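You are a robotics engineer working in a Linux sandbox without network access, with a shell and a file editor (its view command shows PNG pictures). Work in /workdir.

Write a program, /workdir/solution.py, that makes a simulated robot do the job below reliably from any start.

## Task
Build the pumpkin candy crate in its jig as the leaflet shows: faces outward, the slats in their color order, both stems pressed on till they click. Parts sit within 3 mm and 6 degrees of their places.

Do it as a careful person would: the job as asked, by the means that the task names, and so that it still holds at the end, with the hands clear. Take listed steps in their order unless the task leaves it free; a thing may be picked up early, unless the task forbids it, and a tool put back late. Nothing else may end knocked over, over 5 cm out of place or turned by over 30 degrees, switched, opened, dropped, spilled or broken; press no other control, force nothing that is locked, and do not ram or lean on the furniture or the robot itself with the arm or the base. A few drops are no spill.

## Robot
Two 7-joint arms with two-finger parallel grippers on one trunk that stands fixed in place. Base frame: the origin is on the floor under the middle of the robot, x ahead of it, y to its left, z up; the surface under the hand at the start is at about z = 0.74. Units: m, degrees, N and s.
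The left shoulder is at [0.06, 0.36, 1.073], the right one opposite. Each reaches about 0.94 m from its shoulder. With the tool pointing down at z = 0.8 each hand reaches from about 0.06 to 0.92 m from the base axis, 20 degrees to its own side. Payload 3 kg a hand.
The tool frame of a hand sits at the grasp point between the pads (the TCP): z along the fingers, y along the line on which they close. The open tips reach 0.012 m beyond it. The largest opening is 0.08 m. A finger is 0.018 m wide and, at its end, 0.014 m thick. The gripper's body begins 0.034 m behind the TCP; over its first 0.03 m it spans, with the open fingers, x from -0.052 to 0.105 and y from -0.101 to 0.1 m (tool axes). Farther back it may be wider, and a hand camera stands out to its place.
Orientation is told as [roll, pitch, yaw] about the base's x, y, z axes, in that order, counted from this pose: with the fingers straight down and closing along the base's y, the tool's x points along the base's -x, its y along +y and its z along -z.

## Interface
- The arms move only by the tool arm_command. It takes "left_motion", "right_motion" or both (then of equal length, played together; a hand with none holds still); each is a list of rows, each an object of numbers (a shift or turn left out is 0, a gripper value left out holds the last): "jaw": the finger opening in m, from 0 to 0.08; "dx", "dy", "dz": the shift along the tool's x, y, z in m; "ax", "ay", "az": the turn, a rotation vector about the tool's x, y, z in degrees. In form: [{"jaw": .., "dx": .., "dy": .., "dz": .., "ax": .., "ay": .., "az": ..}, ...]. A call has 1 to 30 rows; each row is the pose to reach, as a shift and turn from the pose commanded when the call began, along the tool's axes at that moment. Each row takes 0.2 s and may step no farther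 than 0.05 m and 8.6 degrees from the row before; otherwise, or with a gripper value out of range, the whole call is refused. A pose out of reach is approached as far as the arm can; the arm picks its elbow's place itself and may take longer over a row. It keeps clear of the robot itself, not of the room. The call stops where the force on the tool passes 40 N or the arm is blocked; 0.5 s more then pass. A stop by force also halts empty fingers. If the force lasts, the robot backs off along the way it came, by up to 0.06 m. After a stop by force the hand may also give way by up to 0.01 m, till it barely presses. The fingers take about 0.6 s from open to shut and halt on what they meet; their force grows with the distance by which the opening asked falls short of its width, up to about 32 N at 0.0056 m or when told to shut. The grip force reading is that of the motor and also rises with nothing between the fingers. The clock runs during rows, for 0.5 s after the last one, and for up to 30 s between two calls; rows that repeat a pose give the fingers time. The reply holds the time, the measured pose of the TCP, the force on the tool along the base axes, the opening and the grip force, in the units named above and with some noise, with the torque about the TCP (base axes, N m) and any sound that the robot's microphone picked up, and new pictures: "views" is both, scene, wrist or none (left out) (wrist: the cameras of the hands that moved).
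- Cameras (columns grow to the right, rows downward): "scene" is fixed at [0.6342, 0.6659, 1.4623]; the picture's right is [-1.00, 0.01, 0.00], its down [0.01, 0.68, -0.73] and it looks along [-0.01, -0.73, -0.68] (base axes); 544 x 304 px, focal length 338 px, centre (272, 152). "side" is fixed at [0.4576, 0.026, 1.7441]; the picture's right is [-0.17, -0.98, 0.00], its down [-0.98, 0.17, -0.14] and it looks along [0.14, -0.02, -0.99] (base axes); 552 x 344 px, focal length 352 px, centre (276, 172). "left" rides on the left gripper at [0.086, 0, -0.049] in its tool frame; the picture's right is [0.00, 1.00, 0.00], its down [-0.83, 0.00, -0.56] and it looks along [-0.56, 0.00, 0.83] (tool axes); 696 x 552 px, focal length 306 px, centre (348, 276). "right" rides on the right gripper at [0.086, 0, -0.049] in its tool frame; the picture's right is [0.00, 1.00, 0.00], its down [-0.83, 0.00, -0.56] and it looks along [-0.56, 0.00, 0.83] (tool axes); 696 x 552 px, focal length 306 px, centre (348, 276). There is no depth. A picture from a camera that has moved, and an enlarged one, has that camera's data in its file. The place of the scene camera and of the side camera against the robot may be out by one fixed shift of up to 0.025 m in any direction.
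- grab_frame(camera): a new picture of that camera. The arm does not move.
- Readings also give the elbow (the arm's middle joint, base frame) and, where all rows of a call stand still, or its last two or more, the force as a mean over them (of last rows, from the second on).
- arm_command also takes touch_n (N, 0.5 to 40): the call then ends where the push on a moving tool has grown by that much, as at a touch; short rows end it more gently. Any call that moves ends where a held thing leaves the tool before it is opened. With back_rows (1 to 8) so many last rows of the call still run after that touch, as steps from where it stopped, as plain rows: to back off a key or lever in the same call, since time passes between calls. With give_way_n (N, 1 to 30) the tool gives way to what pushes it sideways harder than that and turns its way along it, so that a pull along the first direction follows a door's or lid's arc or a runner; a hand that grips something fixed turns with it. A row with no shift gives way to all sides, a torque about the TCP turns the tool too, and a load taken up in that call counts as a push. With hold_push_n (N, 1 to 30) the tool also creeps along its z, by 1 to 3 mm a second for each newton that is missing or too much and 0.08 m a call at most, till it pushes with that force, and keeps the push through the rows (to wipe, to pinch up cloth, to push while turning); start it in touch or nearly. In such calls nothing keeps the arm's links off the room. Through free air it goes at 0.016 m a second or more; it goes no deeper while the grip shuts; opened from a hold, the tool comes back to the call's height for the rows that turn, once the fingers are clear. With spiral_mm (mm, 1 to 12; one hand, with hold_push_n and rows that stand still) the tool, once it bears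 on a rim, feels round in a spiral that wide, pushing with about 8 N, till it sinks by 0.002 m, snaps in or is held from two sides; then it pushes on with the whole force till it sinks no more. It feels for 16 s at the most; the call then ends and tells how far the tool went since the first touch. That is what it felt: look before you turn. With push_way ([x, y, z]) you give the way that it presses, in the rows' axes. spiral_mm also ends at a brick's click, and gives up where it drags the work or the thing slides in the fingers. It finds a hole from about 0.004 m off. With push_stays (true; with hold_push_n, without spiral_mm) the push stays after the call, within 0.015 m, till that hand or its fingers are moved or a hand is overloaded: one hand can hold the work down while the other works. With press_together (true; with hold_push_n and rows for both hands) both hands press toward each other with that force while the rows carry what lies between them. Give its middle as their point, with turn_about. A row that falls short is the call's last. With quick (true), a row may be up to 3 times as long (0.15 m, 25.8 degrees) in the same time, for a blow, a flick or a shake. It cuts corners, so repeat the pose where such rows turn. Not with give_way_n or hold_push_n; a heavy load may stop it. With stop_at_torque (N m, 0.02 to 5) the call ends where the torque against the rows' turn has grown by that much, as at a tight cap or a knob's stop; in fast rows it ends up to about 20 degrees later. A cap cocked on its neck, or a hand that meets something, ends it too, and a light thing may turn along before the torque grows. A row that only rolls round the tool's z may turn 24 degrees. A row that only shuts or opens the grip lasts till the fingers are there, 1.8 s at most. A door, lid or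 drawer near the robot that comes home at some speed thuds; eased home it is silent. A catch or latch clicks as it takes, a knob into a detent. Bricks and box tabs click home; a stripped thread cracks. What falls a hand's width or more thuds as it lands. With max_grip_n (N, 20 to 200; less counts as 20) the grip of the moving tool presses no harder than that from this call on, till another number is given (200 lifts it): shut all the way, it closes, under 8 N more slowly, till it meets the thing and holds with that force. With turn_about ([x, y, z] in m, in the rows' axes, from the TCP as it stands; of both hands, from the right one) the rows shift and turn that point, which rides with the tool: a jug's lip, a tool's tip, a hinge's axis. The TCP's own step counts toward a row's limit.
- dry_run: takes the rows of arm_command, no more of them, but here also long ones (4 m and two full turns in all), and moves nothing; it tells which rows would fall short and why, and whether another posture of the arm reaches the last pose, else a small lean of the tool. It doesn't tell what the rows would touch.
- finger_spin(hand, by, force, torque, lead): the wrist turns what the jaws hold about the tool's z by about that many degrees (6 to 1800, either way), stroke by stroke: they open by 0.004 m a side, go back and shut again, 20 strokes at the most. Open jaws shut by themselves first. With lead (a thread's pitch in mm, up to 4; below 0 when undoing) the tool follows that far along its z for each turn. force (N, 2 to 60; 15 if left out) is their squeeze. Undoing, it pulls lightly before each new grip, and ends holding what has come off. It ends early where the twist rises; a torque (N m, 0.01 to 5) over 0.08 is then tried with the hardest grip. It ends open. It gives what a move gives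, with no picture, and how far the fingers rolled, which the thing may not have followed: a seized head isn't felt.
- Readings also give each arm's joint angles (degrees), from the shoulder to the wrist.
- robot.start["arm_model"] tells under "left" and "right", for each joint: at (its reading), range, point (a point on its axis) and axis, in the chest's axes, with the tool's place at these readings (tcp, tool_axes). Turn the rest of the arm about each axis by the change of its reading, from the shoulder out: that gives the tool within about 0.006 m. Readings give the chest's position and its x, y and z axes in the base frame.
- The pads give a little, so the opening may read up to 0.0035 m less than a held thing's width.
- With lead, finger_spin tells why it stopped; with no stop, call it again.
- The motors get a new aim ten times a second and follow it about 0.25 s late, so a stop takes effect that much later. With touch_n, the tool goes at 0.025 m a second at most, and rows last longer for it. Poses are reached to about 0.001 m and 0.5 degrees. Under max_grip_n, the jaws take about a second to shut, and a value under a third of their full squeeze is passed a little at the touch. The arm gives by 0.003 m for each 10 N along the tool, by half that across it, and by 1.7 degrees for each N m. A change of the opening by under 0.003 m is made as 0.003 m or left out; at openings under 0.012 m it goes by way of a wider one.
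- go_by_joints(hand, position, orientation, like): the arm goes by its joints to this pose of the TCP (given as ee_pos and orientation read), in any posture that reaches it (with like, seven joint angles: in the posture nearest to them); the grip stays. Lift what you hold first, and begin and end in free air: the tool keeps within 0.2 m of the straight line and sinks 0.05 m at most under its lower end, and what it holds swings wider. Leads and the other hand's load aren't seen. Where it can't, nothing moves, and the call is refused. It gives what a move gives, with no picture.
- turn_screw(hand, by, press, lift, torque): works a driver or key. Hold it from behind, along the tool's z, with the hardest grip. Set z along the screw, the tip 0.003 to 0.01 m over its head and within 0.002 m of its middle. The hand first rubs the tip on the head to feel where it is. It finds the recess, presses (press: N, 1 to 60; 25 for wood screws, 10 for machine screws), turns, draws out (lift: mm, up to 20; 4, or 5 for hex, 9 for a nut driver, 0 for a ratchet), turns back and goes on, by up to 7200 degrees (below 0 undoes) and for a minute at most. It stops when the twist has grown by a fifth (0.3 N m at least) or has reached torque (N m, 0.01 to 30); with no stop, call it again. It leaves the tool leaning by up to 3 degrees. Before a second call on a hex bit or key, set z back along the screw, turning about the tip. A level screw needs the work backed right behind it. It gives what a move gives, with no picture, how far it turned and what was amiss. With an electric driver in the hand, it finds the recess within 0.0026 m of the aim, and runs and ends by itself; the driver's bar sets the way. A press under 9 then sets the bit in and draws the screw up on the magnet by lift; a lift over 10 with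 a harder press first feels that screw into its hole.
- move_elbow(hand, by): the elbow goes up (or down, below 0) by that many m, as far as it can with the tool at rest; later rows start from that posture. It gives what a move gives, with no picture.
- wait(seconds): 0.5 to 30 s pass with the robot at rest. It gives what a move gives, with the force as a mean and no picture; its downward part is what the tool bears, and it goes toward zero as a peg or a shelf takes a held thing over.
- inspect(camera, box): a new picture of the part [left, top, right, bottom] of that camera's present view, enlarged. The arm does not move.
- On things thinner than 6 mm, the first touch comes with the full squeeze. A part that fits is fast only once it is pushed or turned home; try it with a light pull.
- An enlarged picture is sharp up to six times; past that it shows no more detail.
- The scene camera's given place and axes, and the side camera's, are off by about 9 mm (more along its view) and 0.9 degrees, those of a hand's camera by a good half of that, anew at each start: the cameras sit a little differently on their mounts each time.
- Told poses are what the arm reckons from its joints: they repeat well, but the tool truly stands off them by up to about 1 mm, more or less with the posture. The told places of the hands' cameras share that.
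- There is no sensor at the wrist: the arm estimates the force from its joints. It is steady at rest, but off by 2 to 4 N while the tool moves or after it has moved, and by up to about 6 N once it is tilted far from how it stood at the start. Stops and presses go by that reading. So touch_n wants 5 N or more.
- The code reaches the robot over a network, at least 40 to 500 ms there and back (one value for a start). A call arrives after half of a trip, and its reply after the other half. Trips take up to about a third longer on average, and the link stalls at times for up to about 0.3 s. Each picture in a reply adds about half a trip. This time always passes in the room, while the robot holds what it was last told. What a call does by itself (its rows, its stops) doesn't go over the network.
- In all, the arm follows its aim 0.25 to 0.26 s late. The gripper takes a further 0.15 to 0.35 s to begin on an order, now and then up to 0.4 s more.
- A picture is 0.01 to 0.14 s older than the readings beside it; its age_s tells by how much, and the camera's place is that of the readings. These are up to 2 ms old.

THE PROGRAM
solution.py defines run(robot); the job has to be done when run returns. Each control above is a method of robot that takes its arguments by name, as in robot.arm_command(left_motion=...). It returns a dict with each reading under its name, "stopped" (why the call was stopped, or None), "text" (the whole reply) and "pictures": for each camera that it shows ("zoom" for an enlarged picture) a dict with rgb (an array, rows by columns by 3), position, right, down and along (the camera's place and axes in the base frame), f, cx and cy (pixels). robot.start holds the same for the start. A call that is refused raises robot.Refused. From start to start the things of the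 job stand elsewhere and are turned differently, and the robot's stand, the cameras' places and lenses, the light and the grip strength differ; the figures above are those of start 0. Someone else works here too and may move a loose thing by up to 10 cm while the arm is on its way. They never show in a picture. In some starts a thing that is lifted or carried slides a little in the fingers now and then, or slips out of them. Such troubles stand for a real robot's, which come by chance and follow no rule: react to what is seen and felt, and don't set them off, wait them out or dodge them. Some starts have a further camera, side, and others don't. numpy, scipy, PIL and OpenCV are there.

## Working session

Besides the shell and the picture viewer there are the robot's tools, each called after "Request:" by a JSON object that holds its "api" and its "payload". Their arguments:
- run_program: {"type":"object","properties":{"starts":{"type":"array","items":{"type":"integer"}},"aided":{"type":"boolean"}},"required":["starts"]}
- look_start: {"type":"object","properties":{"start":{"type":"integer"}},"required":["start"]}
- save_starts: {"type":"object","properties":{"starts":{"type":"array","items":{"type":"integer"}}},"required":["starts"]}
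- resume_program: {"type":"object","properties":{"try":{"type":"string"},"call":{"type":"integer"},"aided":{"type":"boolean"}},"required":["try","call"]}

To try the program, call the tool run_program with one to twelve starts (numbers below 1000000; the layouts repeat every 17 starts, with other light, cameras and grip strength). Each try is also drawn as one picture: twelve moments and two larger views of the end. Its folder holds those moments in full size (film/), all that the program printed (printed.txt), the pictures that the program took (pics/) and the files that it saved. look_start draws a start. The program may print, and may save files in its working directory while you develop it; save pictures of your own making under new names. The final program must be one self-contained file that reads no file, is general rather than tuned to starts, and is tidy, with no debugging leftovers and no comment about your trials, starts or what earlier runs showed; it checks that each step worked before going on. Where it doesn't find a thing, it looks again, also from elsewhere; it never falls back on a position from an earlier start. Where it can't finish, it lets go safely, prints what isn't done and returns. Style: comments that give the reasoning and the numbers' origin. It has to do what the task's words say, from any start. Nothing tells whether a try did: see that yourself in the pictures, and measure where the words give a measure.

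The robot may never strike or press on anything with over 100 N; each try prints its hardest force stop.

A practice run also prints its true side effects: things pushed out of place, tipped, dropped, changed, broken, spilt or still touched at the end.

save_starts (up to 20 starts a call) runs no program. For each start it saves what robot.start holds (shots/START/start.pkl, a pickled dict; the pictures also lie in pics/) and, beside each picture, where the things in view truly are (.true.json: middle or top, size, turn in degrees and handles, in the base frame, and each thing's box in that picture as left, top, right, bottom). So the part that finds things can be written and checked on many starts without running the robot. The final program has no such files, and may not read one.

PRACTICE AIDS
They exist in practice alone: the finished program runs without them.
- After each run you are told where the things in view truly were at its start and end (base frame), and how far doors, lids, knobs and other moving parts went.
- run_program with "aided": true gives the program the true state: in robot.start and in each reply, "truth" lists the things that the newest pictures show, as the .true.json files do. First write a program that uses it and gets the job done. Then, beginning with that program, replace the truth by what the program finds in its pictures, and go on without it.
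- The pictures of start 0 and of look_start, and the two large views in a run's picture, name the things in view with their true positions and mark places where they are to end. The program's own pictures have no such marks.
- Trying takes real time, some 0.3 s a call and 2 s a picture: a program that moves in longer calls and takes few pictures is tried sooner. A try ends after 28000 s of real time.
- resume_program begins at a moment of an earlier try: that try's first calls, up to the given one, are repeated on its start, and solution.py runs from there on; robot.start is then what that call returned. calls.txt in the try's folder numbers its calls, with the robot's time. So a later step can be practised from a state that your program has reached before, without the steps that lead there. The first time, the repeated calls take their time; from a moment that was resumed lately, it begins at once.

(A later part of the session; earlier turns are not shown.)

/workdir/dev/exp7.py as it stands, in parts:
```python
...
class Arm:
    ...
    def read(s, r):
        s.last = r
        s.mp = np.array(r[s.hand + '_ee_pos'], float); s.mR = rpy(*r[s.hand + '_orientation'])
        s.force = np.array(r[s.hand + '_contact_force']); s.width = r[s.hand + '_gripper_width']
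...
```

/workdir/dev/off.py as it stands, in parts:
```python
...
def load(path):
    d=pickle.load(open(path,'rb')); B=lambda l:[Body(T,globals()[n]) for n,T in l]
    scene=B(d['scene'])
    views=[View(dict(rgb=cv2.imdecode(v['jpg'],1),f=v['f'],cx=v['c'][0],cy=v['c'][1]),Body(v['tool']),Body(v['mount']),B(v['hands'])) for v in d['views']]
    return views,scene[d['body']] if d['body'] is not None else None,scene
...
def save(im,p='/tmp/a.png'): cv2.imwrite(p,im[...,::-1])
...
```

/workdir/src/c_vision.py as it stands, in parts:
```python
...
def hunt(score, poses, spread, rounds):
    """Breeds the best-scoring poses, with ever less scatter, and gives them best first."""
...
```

```bash
cd /workdir && cat src/e_job.py
```

```text
# ---------------------------------------------------------------- the job

ARM_PLAY = (0.8, 0.8, 0.8, 0.1, 0.1, 0.1)  # the tool stands up to 1 mm off its told pose
SEAT_PLAY = (0.5, 0.5, 0.2, 0.2, 0.2, 0.5)  # the joints of the kit have about 0.5 mm to either side
FINGER_GAP = 7  # on each side of a part, as the fingers go past it


@dataclass(eq=False)
class Seat:
    """Where a part belongs, and three heights above that."""
    where: callable
    clear: float  # from here up it is free of everything
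    entry: float  # here it begins to mate
    drop: float = 0.0  # the hand has no room to follow it below this


@dataclass
class Plan:
    arm: Arm
    grip: Grip
    seat: Seat
    turn: np.ndarray

    def goal(self, height=0.0):
        return raised(self.seat.where() @ self.turn, height)


class Job:
    def __init__(self, robot):
        self.robot = robot
        self.stand = Body(np.eye(4))
        self.arms = self.left, self.right = [Arm(robot, side, self.stand) for side in ('left', 'right')]
        self.floor, self.board, self.rack, self.rests = (Body(np.eye(4), s) for s in (FLOOR, BOARD, RACK, RESTS))
        self.fixtures = [self.floor, self.board, self.rack, self.rests] + [Body(np.eye(4), s) for s in (CLEATS, RAILS, TABLE)]
        # The board's slots fix where the parts wait; each one is looked at before it is taken.
        self.ends = [Part('end', pose(15, y, -2)) for y in (-190, -275)]
        self.dividers = [Part('divider', pose(-145, y, -2)) for y in (-190, -275)]
        self.slats = [Part('slat', pose(-175 + 42 * i, 235, -4, yaw=90)) for i in range(6)]
        self.dowel = Part('dowel', pose(-156, 0, -4, yaw=90))
        self.parts = self.ends + self.dividers + self.slats + [self.dowel]
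        self.placed = []

    def other(self, arm):
        return self.right if arm is self.left else self.left

    def scene(self, *without):
        return [body for body in self.fixtures + self.parts if body not in without]

    def obstacles(self, arm):
        return self.scene(arm.load) + self.other(arm).hand()

    def travel(self, arm, goal, jaw=None):
        arm.tool.T = np.eye(4)
        arm.travel(goal, self.obstacles(arm), jaw)

    def park(self, *arms):
        for arm in arms:
            post = aimed((-50, 40 * arm.sign, 0), -60 * arm.sign, 45, 600)
            if apart(arm.tool.world, post)[0] > 10:
                self.travel(arm, post)

    # ------------------------------------------------------------ looking

    def picture(self, arm, points):
        arm.tool.T = np.eye(4)
        return arm.picture(points, arm.hand()[:3] + self.other(arm).hand())

    def watch(self, arm, target, stations):
        """Takes the camera to the first (heading, slope, distance) from which the target is in plain view."""
        hands = self.other(arm).hand()
        for heading, slope, distance in stations:
            T = aimed(target, heading, slope, distance)
            eye, moving = put(T, MOUNT[:3, 3]), hand(Body(T), arm.opening)
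            hidden = any(b.shape.hides(put(inv(b.world), [target]), put(inv(b.world), eye), 10)[0] for b in hands[2:])
            if (arm.slack(T) > 10 and not hidden and clearance(moving, hands, 60) >= 60
                    and clearance(moving, self.scene()) >= 30 and arm.reaches(T)):
                self.travel(arm, T)
                return True
        return False

    def find_kit(self):
        """Finds the board anywhere in view by its colours: dark floor and slats, orange ends, pale wood."""
        swatches = [((95, 65, 50), product(range(-50, 51, 20), range(-95, 96, 19), [0])),
                    ((235, 190, 125), product((-125, -105, -85, 85, 100), range(-140, 141, 20), [BOARD_Z])),
                    ((200, 85, 20), product(range(-35, 66, 25), (-190, -275), (50, 75, 100))),
                    ((65, 65, 55), product(range(-175, 36, 42), range(175, 296, 30), [3]))]
        X, expected = map(np.array, zip(*[(p, np.log(np.add(c, 25))) for c, points in swatches for p in points]))
        expected -= expected.mean(0)
        for x, y in ((-250, 220), (-330, 330)):
            for arm in self.arms:
                arm.move(pose(x, y * arm.sign, 300) @ DOWN, step=40)
            views = [self.picture(arm, box(2000, 2000, 0)) for arm in self.arms]

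            def likeness(poses):
                total = 0
                for view in views:
                    uv = view.pixels(np.einsum('nij,kj->nki', poses[:, :3, :3], X) + poses[:, None, :3, 3])
                    inside = view.within(uv)[..., None]
                    seen = sample(cv2.GaussianBlur(view.image, (0, 0), 1.5), uv) * inside
                    seen -= seen.sum(1, keepdims=True) / inside.sum(1, keepdims=True).clip(1) * inside
                    total = total + (seen * expected).sum((1, 2)) / np.sqrt((seen ** 2).sum((1, 2)) + 5)
                return total

            guesses = nudge(RNG.uniform(-1, 1, (20000, 6)) * [200, 350, 0, 0, 0, 180])
            self.stand.T = inv(hunt(likeness, guesses, np.array([15, 15, 0, 0, 0, 6]), 7)[0])
            free = {self.stand: (6, 6, 1, 0, 0, 1), **{arm.mount: (3, 3, 3, 0.5, 0.5, 0.5) for arm in self.arms}}
            fit(list(product(views, self.landmarks())), free, self.scene(), (16, 8, 0))
            if support(views, self.floor, self.scene()) > 0.3:
                return views
            self.stand.T = np.eye(4)
        raise Trouble('the kit is nowhere in view')

    def landmarks(self):
        """What stands still and has clear edges."""
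        return [self.floor, self.board, self.rack] + [
            part for part in self.parts if part.parent is None and not part.lost and part.kind.name != 'stem']

    def calibrate(self):
        """Fits the kit's place and both cameras' mounts to pictures from all round; turned views tell them apart."""
        views = self.find_kit()
        for arm in self.arms:
            s = arm.sign
            self.park(self.other(arm))
            for target, heading, slope in (((-60, 130 * s, 0), 0, 56), ((-60, 200 * s, 0), -75 * s, 45),
                                           ((-60, 60 * s, 0), -25 * s, 35), ((-80, 60 * s, 0), 50 * s, 56)):
                if self.watch(arm, target, [(heading, slope, d) for d in (300, 350, 400)]):
                    views.append(self.picture(arm, box(2000, 2000, 0)))
        self.park(*self.arms)
        free = {self.stand: (3, 3, 1.5, 0.1, 0.1, 0.5), **{arm.mount: (3, 3, 3, 0.5, 0.5, 0.5) for arm in self.arms}}
        fit(list(product(views, self.landmarks())), free, self.scene(), (10, 5))
        for end in self.ends:
            self.find_face(end, views)
        free.update({view.tool: np.multiply(ARM_PLAY, 0.5) for view in views})
        fit(list(product(views, self.landmarks())), free, self.scene(), (0, 0))
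        return views

    def colours(self, views, body, X):
        """The colours (as logarithms) of these points of the body, wherever they are seen."""
        X = put(body.world, X)
        return np.vstack([sample(view.image, view.pixels(X))[view.sees(X, self.scene(), body)] for view in views])

    def find_face(self, end, views):
        """Turns the end's model so that its +y is the side with the black eyes and mouth."""
        dark = []
        for y in (10, -10):
            red = self.colours(views, end, list(product(range(-38, 39, 2), [y], range(20, 93, 2))))[:, 0]
            # A face blackens about a quarter of this field, a back none of it; unseen counts as in between.
            dark.append(np.mean(red < np.percentile(red, 70) - 0.6) if len(red) > 700 else 0.08)
        if abs(dark[0] - dark[1]) < 0.03:
            raise Trouble("an end's face cannot be told from its back")
        if dark[1] > dark[0]:
            end.T = end.T @ pose(yaw=180)

    def sort_slats(self, views):
        """Puts the slats in the leaflet's order: black, green, purple. Green less blue tells the three apart."""
        X = list(product(range(-70, 71, 5), (-3, 3), (3, 6, 9)))
        tint = {slat: np.median(self.colours(views, slat, X), axis=0) @ (0, 1, -1) for slat in self.slats}
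        purple, black, green = np.reshape(sorted(self.slats, key=tint.get), (3, 2))
        if min(tint[black[0]] - tint[purple[1]], tint[green[0]] - tint[black[1]]) < 0.08:
            raise Trouble('the slats are not two each of three colours')
        self.slats = [*black, *green, *purple]
        for slat, colour in zip(self.slats, np.repeat(['black', 'green', 'purple'], 2)):
            slat.call(colour + ' slat')

    def measure(self, part, arms, play, around=None):
        """Looks at the part, and fits it together with what stands near it. Gives the support for the fit."""
        points = put(part.world, part.shape.corners)
        if around is not None:
            points = np.vstack([points, put(around, part.shape.corners)])
        points = np.vstack([points + corner for corner in box(50, 50, 30)])
        views = [self.picture(arm, points) for arm in arms]
        scene = self.scene()
        fixed = [body for body in self.landmarks() if body is not part]
        free = {view.tool: ARM_PLAY for view in views}
        fit(list(product(views, fixed)), free, scene, (3,))
        # A held part can slide and pivot between the pads, but hardly across them.
        holder = part.parent
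        pivot = Body(np.eye(4), parent=holder) if holder else Body(part.world)
        part.ride_on(pivot)
        fit([(view, part) for view in views], {pivot: play}, scene, (3 * max(play[:3]), max(play[:3])))
        free[pivot] = np.multiply(play, 0.5)
        free.update({end: SEAT_PLAY for end in self.ends if end in self.placed and end is not part})
        fit(list(product(views, fixed + [part])), free, scene, (0, 0))
        part.ride_on(holder)
        return support(views, part, scene)

    # ------------------------------------------------------------ choosing a hand and a grip

    def room(self, part, grip, T, heights):
        """The clearance of a hand that lets go of the part at T, and at so many mm above."""
        ghost, others = Body(np.eye(4)), self.scene(part)
        bodies, gap = hand(ghost, grip.width + 2 * FINGER_GAP), 8
        for height in heights:
            ghost.T = raised(T @ grip.T, height)
            gap = clearance(bodies, others, gap)
            if gap < 0:
                return gap
        ghost.T = grip.T
        return clearance(bodies[2:], [Body(np.eye(4), part.shape)], gap)

    def strain(self, arm, T):
        """A cost for working at T: near full stretch, or near the last joint's stops, the arm is less exact."""
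        slack, turned = min(arm.slack(T), arm.slack(raised(T, 90))), arm.lean_and_yaw(T)[2]
        return np.inf if slack < 4 or turned > 155 else 0.25 * max(0, 30 - slack) + 0.05 * max(0, turned - 110)

    def plan(self, part, seats):
        """The hand, grip and seat that cost least and leave room both where the part is and where it goes."""
        options = []
        for arm, grip in product(self.arms, part.kind.grips):
            here = part.world @ grip.T
            cost = grip.cost + self.strain(arm, here)
            if cost == np.inf or here[2, 2] > -0.5:
                continue
            for seat, turn in product(seats, part.kind.turns):
                plan = Plan(arm, grip, seat, turn)
                there = plan.goal(seat.drop) @ grip.T
                if there[2, 2] < -0.3:
                    spin = abs(arm.lean_and_yaw(here)[1] - arm.lean_and_yaw(there)[1])
                    way = np.linalg.norm(here[:3, 3] - there[:3, 3])
                    options.append((cost + self.strain(arm, there) + 0.03 * spin + 0.003 * way, plan))
        best, best_cost = None, np.inf
        for cost, plan in sorted(options, key=lambda option: option[0]):
            if cost >= best_cost:
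                break
            gap = self.room(part, plan.grip, plan.goal(plan.seat.drop), (0, 15, 35, 60, 90))
            if gap > 0:
                gap = min(gap, self.room(part, plan.grip, part.world, (0, 15, 35, 60)))
            cost += 1.5 * max(0, 5 - gap)
            if gap > 0 and cost < best_cost:
                here, there = part.world @ plan.grip.T, plan.goal() @ plan.grip.T
                over = raised(there, plan.seat.clear + 15)
                if plan.arm.reaches(raised(here, 60), here, raised(here, 40), over, there):
                    best, best_cost = plan, cost
        return best

    # ------------------------------------------------------------ moving a part

    def pick(self, part, arm, grip):
        opening = grip.width + 2 * FINGER_GAP
        self.travel(arm, raised(part.world @ grip.T, 60), opening)
        if self.measure(part, [arm], (1, 1, 0.3, 0.5, 0.5, 1)) < 0.2:
            part.lost = True
            raise Trouble('it is not where it was')
        if arm.move(part.world @ grip.T, step=5, touch=12):
            raise Trouble('the fingers met something on their way to it')
        arm.set_jaws(0)
        if abs(arm.opening - grip.width) > 4:
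            part.lost = True
            raise Trouble('the fingers did not close on it')
        part.T, part.parent, arm.load = inv(grip.T), arm.tool, part
        arm.move(raised(arm.tool.world, 25), step=6)

    def line_up(self, part, plan, height):
        """Brings the part over its seat, till the cameras find it within the joint's play of 0.4 mm."""
        for tolerance in (0.4, 0.5, 0.6, 0.7, 0.8, 1.0):
            plan.arm.move(plan.goal(height) @ inv(part.T), step=6, touch=12)
            self.measure_held(part, plan)
            miss = part.miss(plan.goal(height))
            if np.abs(miss[:, :2].mean(0)).max() < tolerance and np.abs(miss).max() < tolerance + 0.8:
                return
        raise Trouble('it will not line up')

    def measure_held(self, part, plan):
        if self.measure(part, self.arms, (2.5, 0.4, 2.5, 0.5, 3, 0.5)) < 0.2:
            raise Trouble('it is not seen in the fingers')

    def insert(self, part, plan):
        arm, seat, watcher = plan.arm, plan.seat, self.other(plan.arm)
        self.travel(arm, plan.goal(seat.clear + 15) @ inv(part.T))
        target = put(plan.goal(seat.entry), part.shape.corners.mean(0))
        self.watch(watcher, target, [(-watcher.sign * heading, slope, distance) for distance in (320, 390)
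                                     for slope in (35, 45) for heading in (50, 35, 65, 20, 80)])
        self.measure_held(part, plan)
        if seat.clear > seat.entry:
            self.line_up(part, plan, seat.clear + 4)
        for _ in range(4):
            self.line_up(part, plan, seat.entry + 3)
            # A long way down is begun with a short one: a part that has caught on a rim shows by lagging behind.
            for height in [seat.entry - 9] * (seat.entry > 25) + [seat.drop or -1]:
                arm.move(raised(arm.tool.world, plan.goal(height)[2, 3] - part.world[2, 3]), step=4, touch=12)
                self.measure_held(part, plan)
                if not part.sits(plan.goal(max(height, 0))):
                    break
            else:
                return
            arm.move(raised(arm.tool.world, plan.goal(seat.entry + 10)[2, 3] - part.world[2, 3]), step=6)
            self.measure_held(part, plan)
        raise Trouble('it will not go in')

    def let_go(self, arm, width, rise):
        arm.unload()
        arm.set_jaws(width + 2 * FINGER_GAP)
        arm.move(raised(arm.tool.world, rise), step=10)

    def deliver(self, part, seats):
        """Takes the part to one of the seats, and strikes that one off."""
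        self.park(*self.arms)
        plan = self.plan(part, seats)
        if not plan:
            raise Trouble('no hand has room for it')
        self.pick(part, plan.arm, plan.grip)
        self.insert(part, plan)
        self.let_go(plan.arm, plan.grip.width, plan.seat.clear + 30)
        part.T = plan.goal()
        if self.measure(part, self.arms, (0.7, 0.5, 2, 0.7, 1, 0.4)) < 0.2 or not part.sits(plan.goal()):
            raise Trouble('it does not sit right')
        self.placed.append(part)
        seats.remove(plan.seat)
        self.park(self.other(plan.arm), plan.arm)

    def between_ends(self, x, z):
        """The pose of a part that spans the two ends as they really stand, so far from their middles."""
        a, b = sorted((put(end.world, (x * end.world[0, 0], 0, 100)) for end in self.ends), key=lambda p: p[1])
        return pose(*(a + b)[:2] / 2, z, yaw=np.degrees(np.arctan2(*(b - a)[1::-1])))

    def steps(self):
        """The leaflet's steps: the parts of each, and their seats."""
        yield self.ends, [Seat(lambda s=s: pose(0, 82 * s, 0, yaw=90 - 90 * s), 15, 15) for s in (1, -1)]
        for level in range(3):
            z = 13 + 26 * level  # a slat's lower edge meets the grooves' lips at 106
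            yield self.slats[2 * level:2 * level + 2], [
                Seat(lambda x=x, z=z: self.between_ends(x, z), 119 - z, 119 - z, 4 * (level == 0)) for x in (48, -48)]
        # A divider has only 2.5 mm to either side as it passes the slats' top edges at 78.
        yield self.dividers, [Seat(lambda y=y: pose(0, y, 0), 93, 15, 8) for y in (24, -24)]
        yield [self.dowel], [Seat(lambda: self.between_ends(0, 104.5), 13.5, 13.5)]

    def build(self):
        views = self.calibrate()
        self.sort_slats(views)
        for parts, seats in self.steps():
            for part in parts:
                self.deliver(part, seats)
                print(f'The {part.name} is in place.')


def run(robot):
    job = Job(robot)
    try:
        job.build()
    except (Trouble, robot.Refused) as trouble:
        print('Not finished:', trouble)
```

```bash
cd /workdir && cat dev/dbg.py dev/off.py dev/build.sh
```

```text
# ======== practice only ========
import time, pickle, traceback
_run, _fit, _support = run, fit, support
_n = [0]; _J = [None]; _t0 = time.process_time()
np.set_printoptions(precision=2, suppress=True, linewidth=200)
def _log(*a): print(f'[{time.process_time() - _t0:5.0f}]', *a)
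def _draw(view, bodies, scene):
    im = view.rgb.copy()
    for b in bodies:
        X, uv, n, w = view.outline(b, scene)
        for (u, v), k in zip(uv, w):
            cv2.circle(im, (int(u * 16), int(v * 16)), 10, (0, 255, 255) if k == 1 else (255, 0, 255), -1, cv2.LINE_AA, 4)
    return im
def support(views, body, scene):
    s = _support(views, body, scene)
    if _J[0] is not None and getattr(_J[0], '_quiet', False): return s
    _n[0] += 1
    j = _J[0]
    ims = [_draw(v, [body] + [b for b in j.landmarks() if b is not body], scene) for v in views[:4]]
    cv2.imwrite(f'v{_n[0]:03d}.jpg', np.hstack([cv2.resize(i, (696, 552)) for i in ims])[..., ::-1], [1, 88])
    _dump(f'v{_n[0]:03d}.pkl', views, body, scene)
    _log(f'  v{_n[0]:03d} support {s:.2f}', getattr(body, 'name', ''), _six(body.world), 'bias', *[offset(np.eye(4), v.tool.T)[:3] for v in views[:2]])
    return s
def _name(b): return next(k for k, v in globals().items() if v is b.shape)
def _dump(path, views, body, scene):
    pickle.dump(dict(views=[dict(jpg=cv2.imencode('.jpg', v.rgb, [1, 97])[1], f=v.f, c=v.centre + .5, tool=v.tool.world, mount=v.mount.T, hands=[(_name(b), b.world) for b in v.hands]) for v in views],
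                     scene=[(_name(b), b.world) for b in scene], body=scene.index(body) if body in scene else None), open(path, 'wb'))
def _six(T): return np.r_[T[:3, 3], Rotation.from_matrix(T[:3, :3]).as_euler('xyz', degrees=True)].round(1).tolist()
def _wrap(cls, name, after=None, before=None):
    f = getattr(cls, name, None)
    if f is None: return
    def g(self, *a, **k):
        if before: before(self, *a, **k)
        r = f(self, *a, **k)
        if after: after(self, r, *a, **k)
        return r
    setattr(cls, name, g)
def _truth(j, name):
    r = j.robot.grab_frame(camera='scene')
    return [(put(j.stand.T, np.array(t['centre']) * 1000 - AHEAD).round(0).tolist(), t['yaw'], t['tilt']) for t in r.get('truth', []) if name in t['name']]
_wrap(Job, '__init__', lambda j, r, robot: _J.__setitem__(0, j))
def _cal(j, views):
    _log('kit', _six(pose(*AHEAD) @ inv(j.stand.T)), 'mounts', *[offset(MOUNT, a.mount.T) for a in j.arms], len(views), 'views; ends', [round(e.T[0, 0]) for e in j.ends])
    for k in range(0, len(views), 4): support(views[k:k + 4], j.floor, j.scene())
_wrap(Job, 'calibrate', _cal)
_wrap(Job, 'sort_slats', lambda j, r, v: _log('slats', [int(s.T[0, 3]) for s in j.slats]))
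def _plan(j, p, part, *a, **k):
    if p is None: _log('plan', part.name, None); return
    g = p.goal(p.seat.drop) @ p.grip.T
    _log(f'call {_calls[0]} plan', part.name, p.arm.side, 'grip', _six(p.grip.T @ DOWN), 'to', _six(g @ DOWN), 'slack', round(p.arm.slack(part.world @ p.grip.T)), round(p.arm.slack(g)),
         'room', round(j.room(part, p.grip, part.world, (0, 15)), 1), round(j.room(part, p.grip, p.goal(p.seat.drop), (0, 15, 35)), 1))
_wrap(Job, 'plan', _plan)
_wrap(Job, 'measure_held', lambda j, r, part, plan: _log('    off seat', offset(np.eye(4), pose(*-plan.goal()[:3, 3]) @ part.world @ inv(plan.goal()) @ pose(*plan.goal()[:3, 3])), 'in hand', offset(np.eye(4), part.T @ plan.grip.T), 'w', plan.arm.opening, 'F', plan.arm.force))
_wrap(Arm, 'follow', lambda a, r, *x, **k: (r or a.heard) and _log('   touch' if r else '   ', a.side, a.force, 'heard', a.heard))
_calls = [0]
class _Robot:
    def __init__(s, r): s._r = r
    def __getattr__(s, k):
        v = getattr(s._r, k)
        if k in ('arm_command', 'inspect', 'grab_frame', 'dry_run', 'wait', 'go_by_joints', 'move_elbow'):
            def g(**kw):
                _calls[0] += 1
                r = v(**kw)
                if k == 'dry_run':
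                    for key in r:
                        if 'fall short' in key: _log('   dry', key[:5], r[key][:170])
                elif r.get('stopped') and 'as was asked' not in r['stopped']: _log('   STOP', r['stopped'][:120])
                return r
            return g
        return v
_Tinit = Trouble.__init__
def _tr(self, *a):
    _Tinit(self, *a); _log(f'call {_calls[0]} TROUBLE', *a)
Trouble.__init__ = _tr
def run(robot):
    import sys, io
    out = sys.stdout; sys.stdout = buf = io.StringIO()
    try:
        _run(_Robot(robot))
    except Exception:
        traceback.print_exc(file=buf)
    finally:
        sys.stdout = out
    text = buf.getvalue(); open('log.txt', 'w').write(text)
    keep = [l for l in text.splitlines() if 'TROUBLE' in l or 'Error' in l or 'Not ' in l]
    print('placed', len(_J[0].placed), 'calls', _calls[0], 'cpu', round(time.process_time() - _t0), '|', ' | '.join(keep)[-500:])
import sys,glob,pickle,time
exec(''.join(open(f).read() for f in sorted(glob.glob('/workdir/src/*.py'))))
np.set_printoptions(precision=2, suppress=True, linewidth=200)
def six(T): return np.r_[T[:3, 3], Rotation.from_matrix(T[:3, :3]).as_euler('xyz', degrees=True)].round(1).tolist()
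def load(path):
    d=pickle.load(open(path,'rb')); B=lambda l:[Body(T,globals()[n]) for n,T in l]
    scene=B(d['scene'])
    views=[View(dict(rgb=cv2.imdecode(v['jpg'],1),f=v['f'],cx=v['c'][0],cy=v['c'][1]),Body(v['tool']),Body(v['mount']),B(v['hands'])) for v in d['views']]
    return views,scene[d['body']] if d['body'] is not None else None,scene
def draw(view, bodies, scene, k=1):
    im = cv2.resize(view.rgb,None,fx=k,fy=k,interpolation=cv2.INTER_CUBIC)
    for b in bodies:
        X, uv, n, w = view.outline(b, scene)
        for (u, v), q in zip((uv+.5)*k-.5, w):
            cv2.circle(im, (int(u * 16), int(v * 16)), 10, (0, 255, 255) if q == 1 else (255, 0, 255), -1, cv2.LINE_AA, 4)
    return im
def rect(view,T,xr,yr,ppm=4,grid=10,gain=1.0):
    a=np.arange(xr[0]*ppm,xr[1]*ppm)/ppm; b=np.arange(yr[1]*ppm,yr[0]*ppm,-1)/ppm
    X=np.stack(np.broadcast_arrays(a[None,:],b[:,None],0.),-1)
    im=np.clip(sample(view.rgb.astype(np.float32),view.pixels(X,T))*gain,0,255).astype(np.uint8).copy()
    for g in range(-400,400,grid):
        u=int((g-xr[0])*ppm); v=int((yr[1]-g)*ppm)
        if 0<=u<im.shape[1]: im[::4,u]=(0,255,255); cv2.putText(im,str(g),(u+2,10),0,.35,(255,255,0))
        if 0<=v<im.shape[0]: im[v,::4]=(0,255,255); cv2.putText(im,str(g),(1,v-2),0,.35,(255,255,0))
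    return im
def save(im,p='/tmp/a.png'): cv2.imwrite(p,im[...,::-1])
class Fake:
    def __init__(s,n=0): s.start=pickle.load(open(f'/workdir/shots/{n}/start.pkl','rb'))
    def dry_run(s,**k): return {}
def fakejob(y0=10):
    j=Job(Fake()); j.stand.T=pose(-1,-y0); return j
#!/bin/bash
# build.sh [final]
cd /workdir
if [ "$1" = final ]; then cat src/*.py > solution.py; else cat src/*.py dev/dbg.py > solution.py; fi
python3 -c "import solution" && wc -l solution.py
```

View /workdir/start0/pics/000_scene.png

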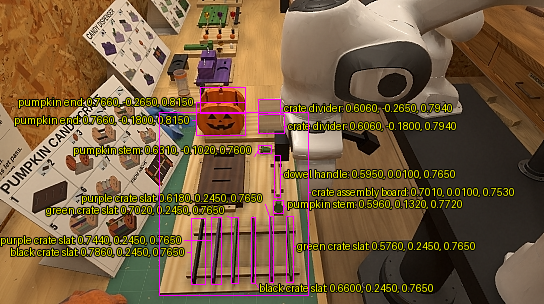

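```bash
cd /workdir && ls runs shots shots/1 shots/1/pics && python3 -c "
import json,glob
for n in range(17):
    fs=glob.glob(f'shots/{n}/pics/*scene*.true.json')
    d=json.load(open(fs[0]))
    L=d if isinstance(d,list) else d.get('things',d)
    if n==0: 
        for t in L: print(t)
" | cut -c1-220
```

```text
runs:
002_start0
003_start1
004_start1
005_start1
005_start2
006_start1
006_start10
006_start11
006_start12
006_start18
006_start3
006_start4
006_start5
006_start6
006_start7
006_start8
006_start9
007_start0
008_start0
009_start0
010_start0
011_start1
011_start10
011_start2
011_start5

shots:
0
1
10
11
12
13
14
15
16
2
3
4
5
6
7
8
9

shots/1:
pics
start.pkl

shots/1/pics:
000_left.json
000_left.png
000_left.true.json
000_right.json
000_right.png
000_right.true.json
000_scene.json
000_scene.png
000_scene.true.json
000_side.json
000_side.png
000_side.true.json
{'name': 'pumpkin end', 'centre': [0.766, -0.18, 0.815], 'size': [0.02, 0.15, 0.127], 'yaw': 90.0, 'tilt': 0, 'foot_top_z': [0.752, 0.879], 'box': [196, 102, 245, 135]}
{'name': 'crate divider', 'centre': [0.606, -0.18, 0.794], 'size': [0.006, 0.085, 0.085], 'yaw': -90.0, 'tilt': 0, 'foot_top_z': [0.752, 0.837], 'box': [258, 114, 284, 133]}
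{'name': 'pumpkin end', 'centre': [0.766, -0.265, 0.815], 'size': [0.02, 0.15, 0.127], 'yaw': -90.0, 'tilt': 0, 'foot_top_z': [0.752, 0.879], 'box': [200, 87, 245, 113]}
{'name': 'crate divider', 'centre': [0.606, -0.265, 0.794], 'size': [0.006, 0.085, 0.085], 'yaw': -90.0, 'tilt': 0, 'foot_top_z': [0.752, 0.837], 'box': [258, 99, 280, 114]}
{'name': 'black crate slat', 'centre': [0.66, 0.245, 0.765], 'size': [0.16, 0.006, 0.026], 'yaw': -90.0, 'tilt': 0, 'foot_top_z': [0.752, 0.778], 'box': [251, 217, 255, 283]}
{'name': 'black crate slat', 'centre': [0.786, 0.245, 0.765], 'size': [0.16, 0.006, 0.026], 'yaw': -90.0, 'tilt': 0, 'foot_top_z': [0.752, 0.778], 'box': [191, 218, 205, 284]}
{'name': 'green crate slat', 'centre': [0.576, 0.245, 0.765], 'size': [0.16, 0.006, 0.026], 'yaw': -90.0, 'tilt': 0, 'foot_top_z': [0.752, 0.778], 'box': [286, 216, 293, 282]}
{'name': 'green crate slat', 'centre': [0.702, 0.245, 0.765], 'size': [0.16, 0.006, 0.026], 'yaw': -90.0, 'tilt': 0, 'foot_top_z': [0.752, 0.778], 'box': [231, 217, 238, 283]}
{'name': 'purple crate slat', 'centre': [0.618, 0.245, 0.765], 'size': [0.16, 0.006, 0.026], 'yaw': -90.0, 'tilt': 0, 'foot_top_z': [0.752, 0.778], 'box': [269, 216, 273, 282]}
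{'name': 'purple crate slat', 'centre': [0.744, 0.245, 0.765], 'size': [0.16, 0.006, 0.026], 'yaw': -90.0, 'tilt': 0, 'foot_top_z': [0.752, 0.778], 'box': [211, 217, 221, 284]}
{'name': 'dowel handle', 'centre': [0.595, 0.01, 0.765], 'size': [0.16, 0.012, 0.012], 'yaw': -90.0, 'tilt': 9, 'foot_top_z': [0.758, 0.772], 'box': [274, 155, 280, 197]}
{'name': 'pumpkin stem', 'centre': [0.596, 0.132, 0.772], 'size': [0.026, 0.026, 0.038], 'yaw': -90.0, 'tilt': 0, 'foot_top_z': [0.753, 0.791], 'box': [273, 200, 283, 213]}
{'name': 'pumpkin stem', 'centre': [0.631, -0.102, 0.76], 'size': [0.026, 0.026, 0.038], 'yaw': 105.0, 'tilt': 103, 'foot_top_z': [0.738, 0.783], 'box': [258, 145, 271, 153]}
{'name': 'folded orange t-shirt', 'centre': [0.706, 0.496, 0.771], 'size': [0.189, 0.229, 0.021], 'yaw': -89.0, 'tilt': 0, 'foot_top_z': [0.761, 0.782]}
{'name': 'folded orange t-shirt', 'centre': [0.716, 0.5, 0.75], 'size': [0.189, 0.229, 0.021], 'yaw': -91.0, 'tilt': 0, 'foot_top_z': [0.738, 0.762]}
{'name': 'crate assembly board', 'centre': [0.701, 0.01, 0.753], 'size': [0.66, 0.32, 0.027], 'yaw': -90.0, 'tilt': 0, 'foot_top_z': [0.74, 0.767], 'box': [159, 112, 308, 295]}
```

```bash
cd /workdir && cat > /tmp/t1.py <<'E'
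exec(open('dev/off.py').read())
import json
for n in range(17):
    d=json.load(open(f'shots/{n}/pics/000_scene.true.json')); L=d if isinstance(d,list) else d.get('things')
    allL={}
    for f in glob.glob(f'shots/{n}/pics/*.true.json'):
        d=json.load(open(f)); 
        for t in (d if isinstance(d,list) else d.get('things')): allL[(t['name'],tuple(t['centre']))]=t
    y0=[t for t in allL.values() if 'board' in t['name']][0]['centre'][1]
    print(n,y0,[(int(t['centre'][0]*1000-751),int((t['centre'][1]-y0)*1000),int(t['centre'][2]*1000-769),t['yaw'],t['tilt']) for t in allL.values() if 'stem' in t['name']], [t['name'] for t in allL.values() if not any(k in t['name'] for k in ('stem','slat','end','divider','dowel','board','t-shirt'))])
views=[]
for k in (2,3,4): views+=load(f'runs/011_start1/v00{k}.pkl')[0]
ims=[cv2.resize(v.rgb[::-1,::-1],(464,368)) for v in views]
print(len(ims))
save(np.vstack([np.hstack(ims[i:i+3]) for i in (1,4,7)]))
E
python3 /tmp/t1.py
```

```text
0 0.01 [(-155, 122, 3, -90.0, 0), (-120, -111, -9, 105.0, 103)] []
1 0.01 [(-155, 122, 3, -90.0, 0), (168, -138, -18, -172.0, 103)] ['crate floor', 'pumpkin lid']Traceback (most recent call last):
  File "/tmp/t1.py", line 9, in <module>
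    y0=[t for t in allL.values() if 'board' in t['name']][0]['centre'][1]
       ~~~~~~~~~~~~~~~~~~~~~~~~~~~~~~~~~~~~~~~~~~~~~~~~~~^^^
IndexError: list index out of range
```

View /tmp/a.png

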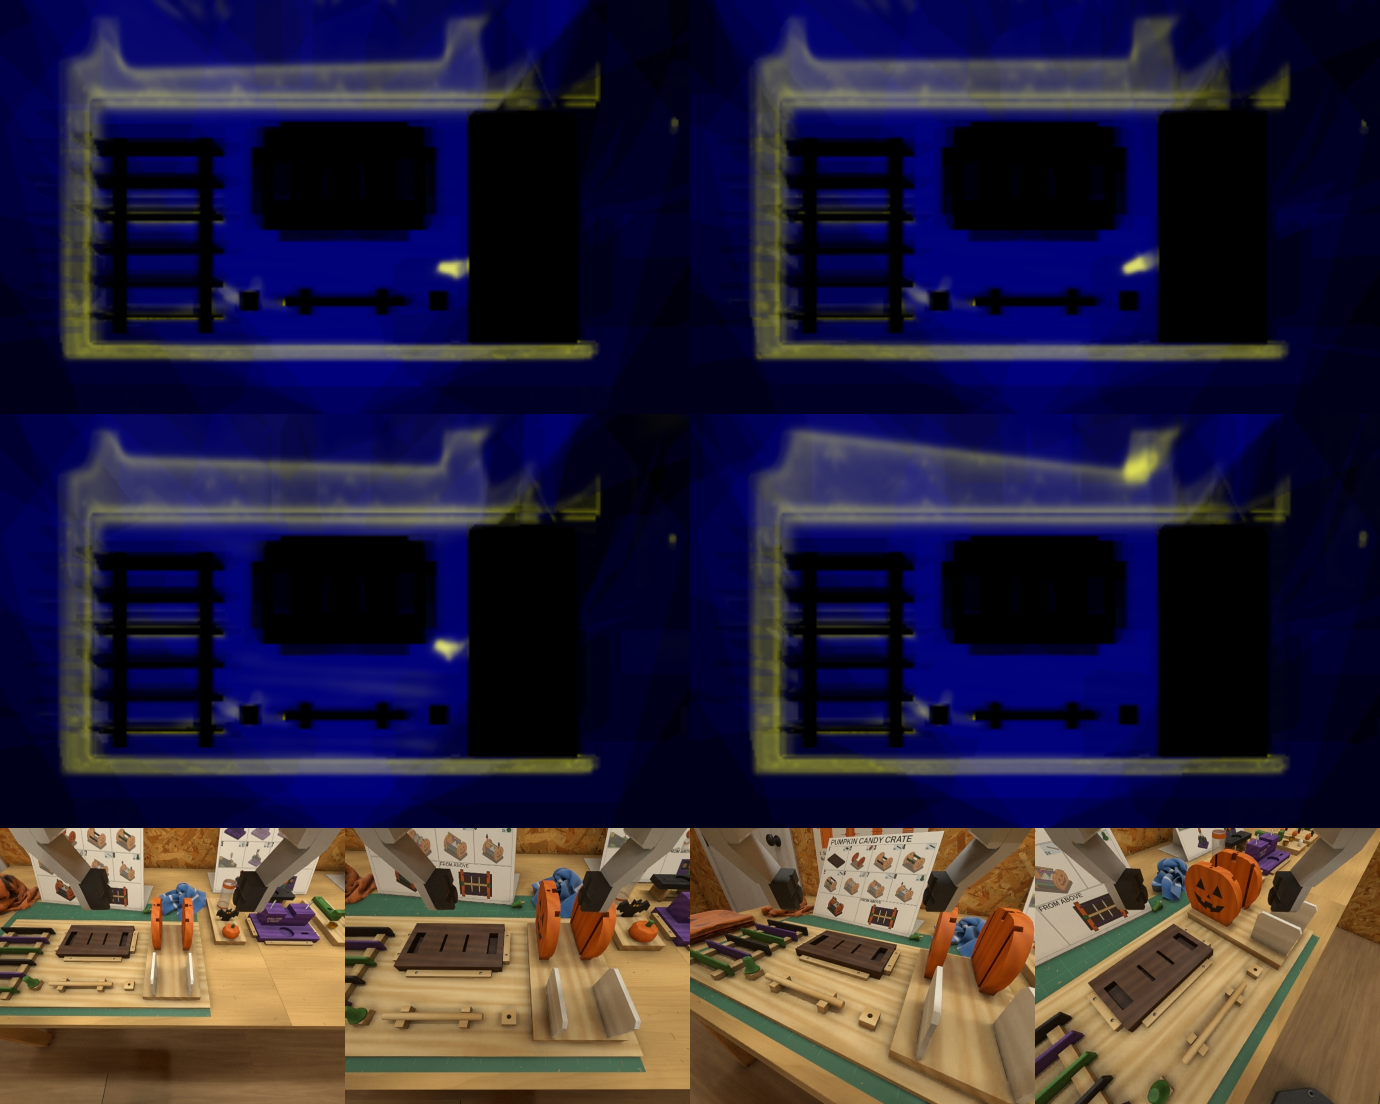

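```bash
cd /workdir
cat > /tmp/t1.py <<'E'
exec(open('dev/off.py').read())
import json
Y0={**{n:-.09 for n in (5,7,8,12,13)},**{n:-.04 for n in (10,11,14,15)},**{n:.01 for n in (0,1,3)},**{n:.06 for n in (2,4,6,9,16)}}
S={}
for n in range(17):
    allL={}
    for f in glob.glob(f'shots/{n}/pics/*.true.json'):
        d=json.load(open(f)); 
        for t in (d if isinstance(d,list) else d.get('things')): allL[(t['name'],tuple(t['centre']))]=t
    y0=Y0[n]
    S[n]=[(int(t['centre'][0]*1000-751),int((t['centre'][1]-y0)*1000),int(t['centre'][2]*1000-769),t['yaw'],t['tilt']) for t in allL.values() if 'stem' in t['name']]
    print(n,y0,S[n])
pickle.dump((Y0,S),open('dev/stems.pkl','wb'))
E
python3 /tmp/t1.py
```

```text
0 0.01 [(-155, 122, 3, -90.0, 0), (-120, -111, -9, 105.0, 103)]
1 0.01 [(-155, 122, 3, -90.0, 0), (168, -138, -18, -172.0, 103)]
2 0.06 [(-155, 122, 3, -90.0, 0), (-108, -134, -9, 159.0, 103)]
3 0.01 [(-91, -58, -9, 100.0, 103), (-155, -122, 3, -90.0, 0)]
4 0.06 [(-188, 122, -9, 170.0, 103), (6, -141, -9, 3.0, 103)]
5 -0.09 [(-155, 122, 3, -90.0, 0), (-70, -135, -9, 19.0, 103)]
6 0.06 [(-155, 122, 3, -90.0, 0), (-18, -346, -18, -87.0, 103)]
7 -0.09 [(-155, 122, 3, -90.0, 0), (-232, -226, -18, 176.0, 103)]
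8 -0.09 [(-155, 122, 3, -90.0, 0), (-183, -76, -9, 113.0, 103)]
9 0.06 [(-155, 122, 3, -90.0, 0), (-106, -114, -9, 164.0, 103)]
10 -0.04 [(-155, 122, 3, -90.0, 0), (-113, -141, -9, -18.0, 103)]
11 -0.04 [(-179, 110, -9, 34.0, 103), (97, -136, -9, 32.0, 103)]
12 -0.09 [(-155, 122, 3, -90.0, 0), (-201, -127, -9, -116.0, 103)]
13 -0.09 [(-155, 122, 3, -90.0, 0), (-187, -136, -9, 141.0, 103)]
14 -0.04 [(-155, 122, 3, -90.0, 0), (-78, -327, -9, 11.0, 103)]
15 -0.04 [(-155, 122, 3, -90.0, 0), (-132, -141, -8, -38.0, 108)]
16 0.06 [(-155, 122, 3, -90.0, 0), (81, -139, -9, -174.0, 103)]
```

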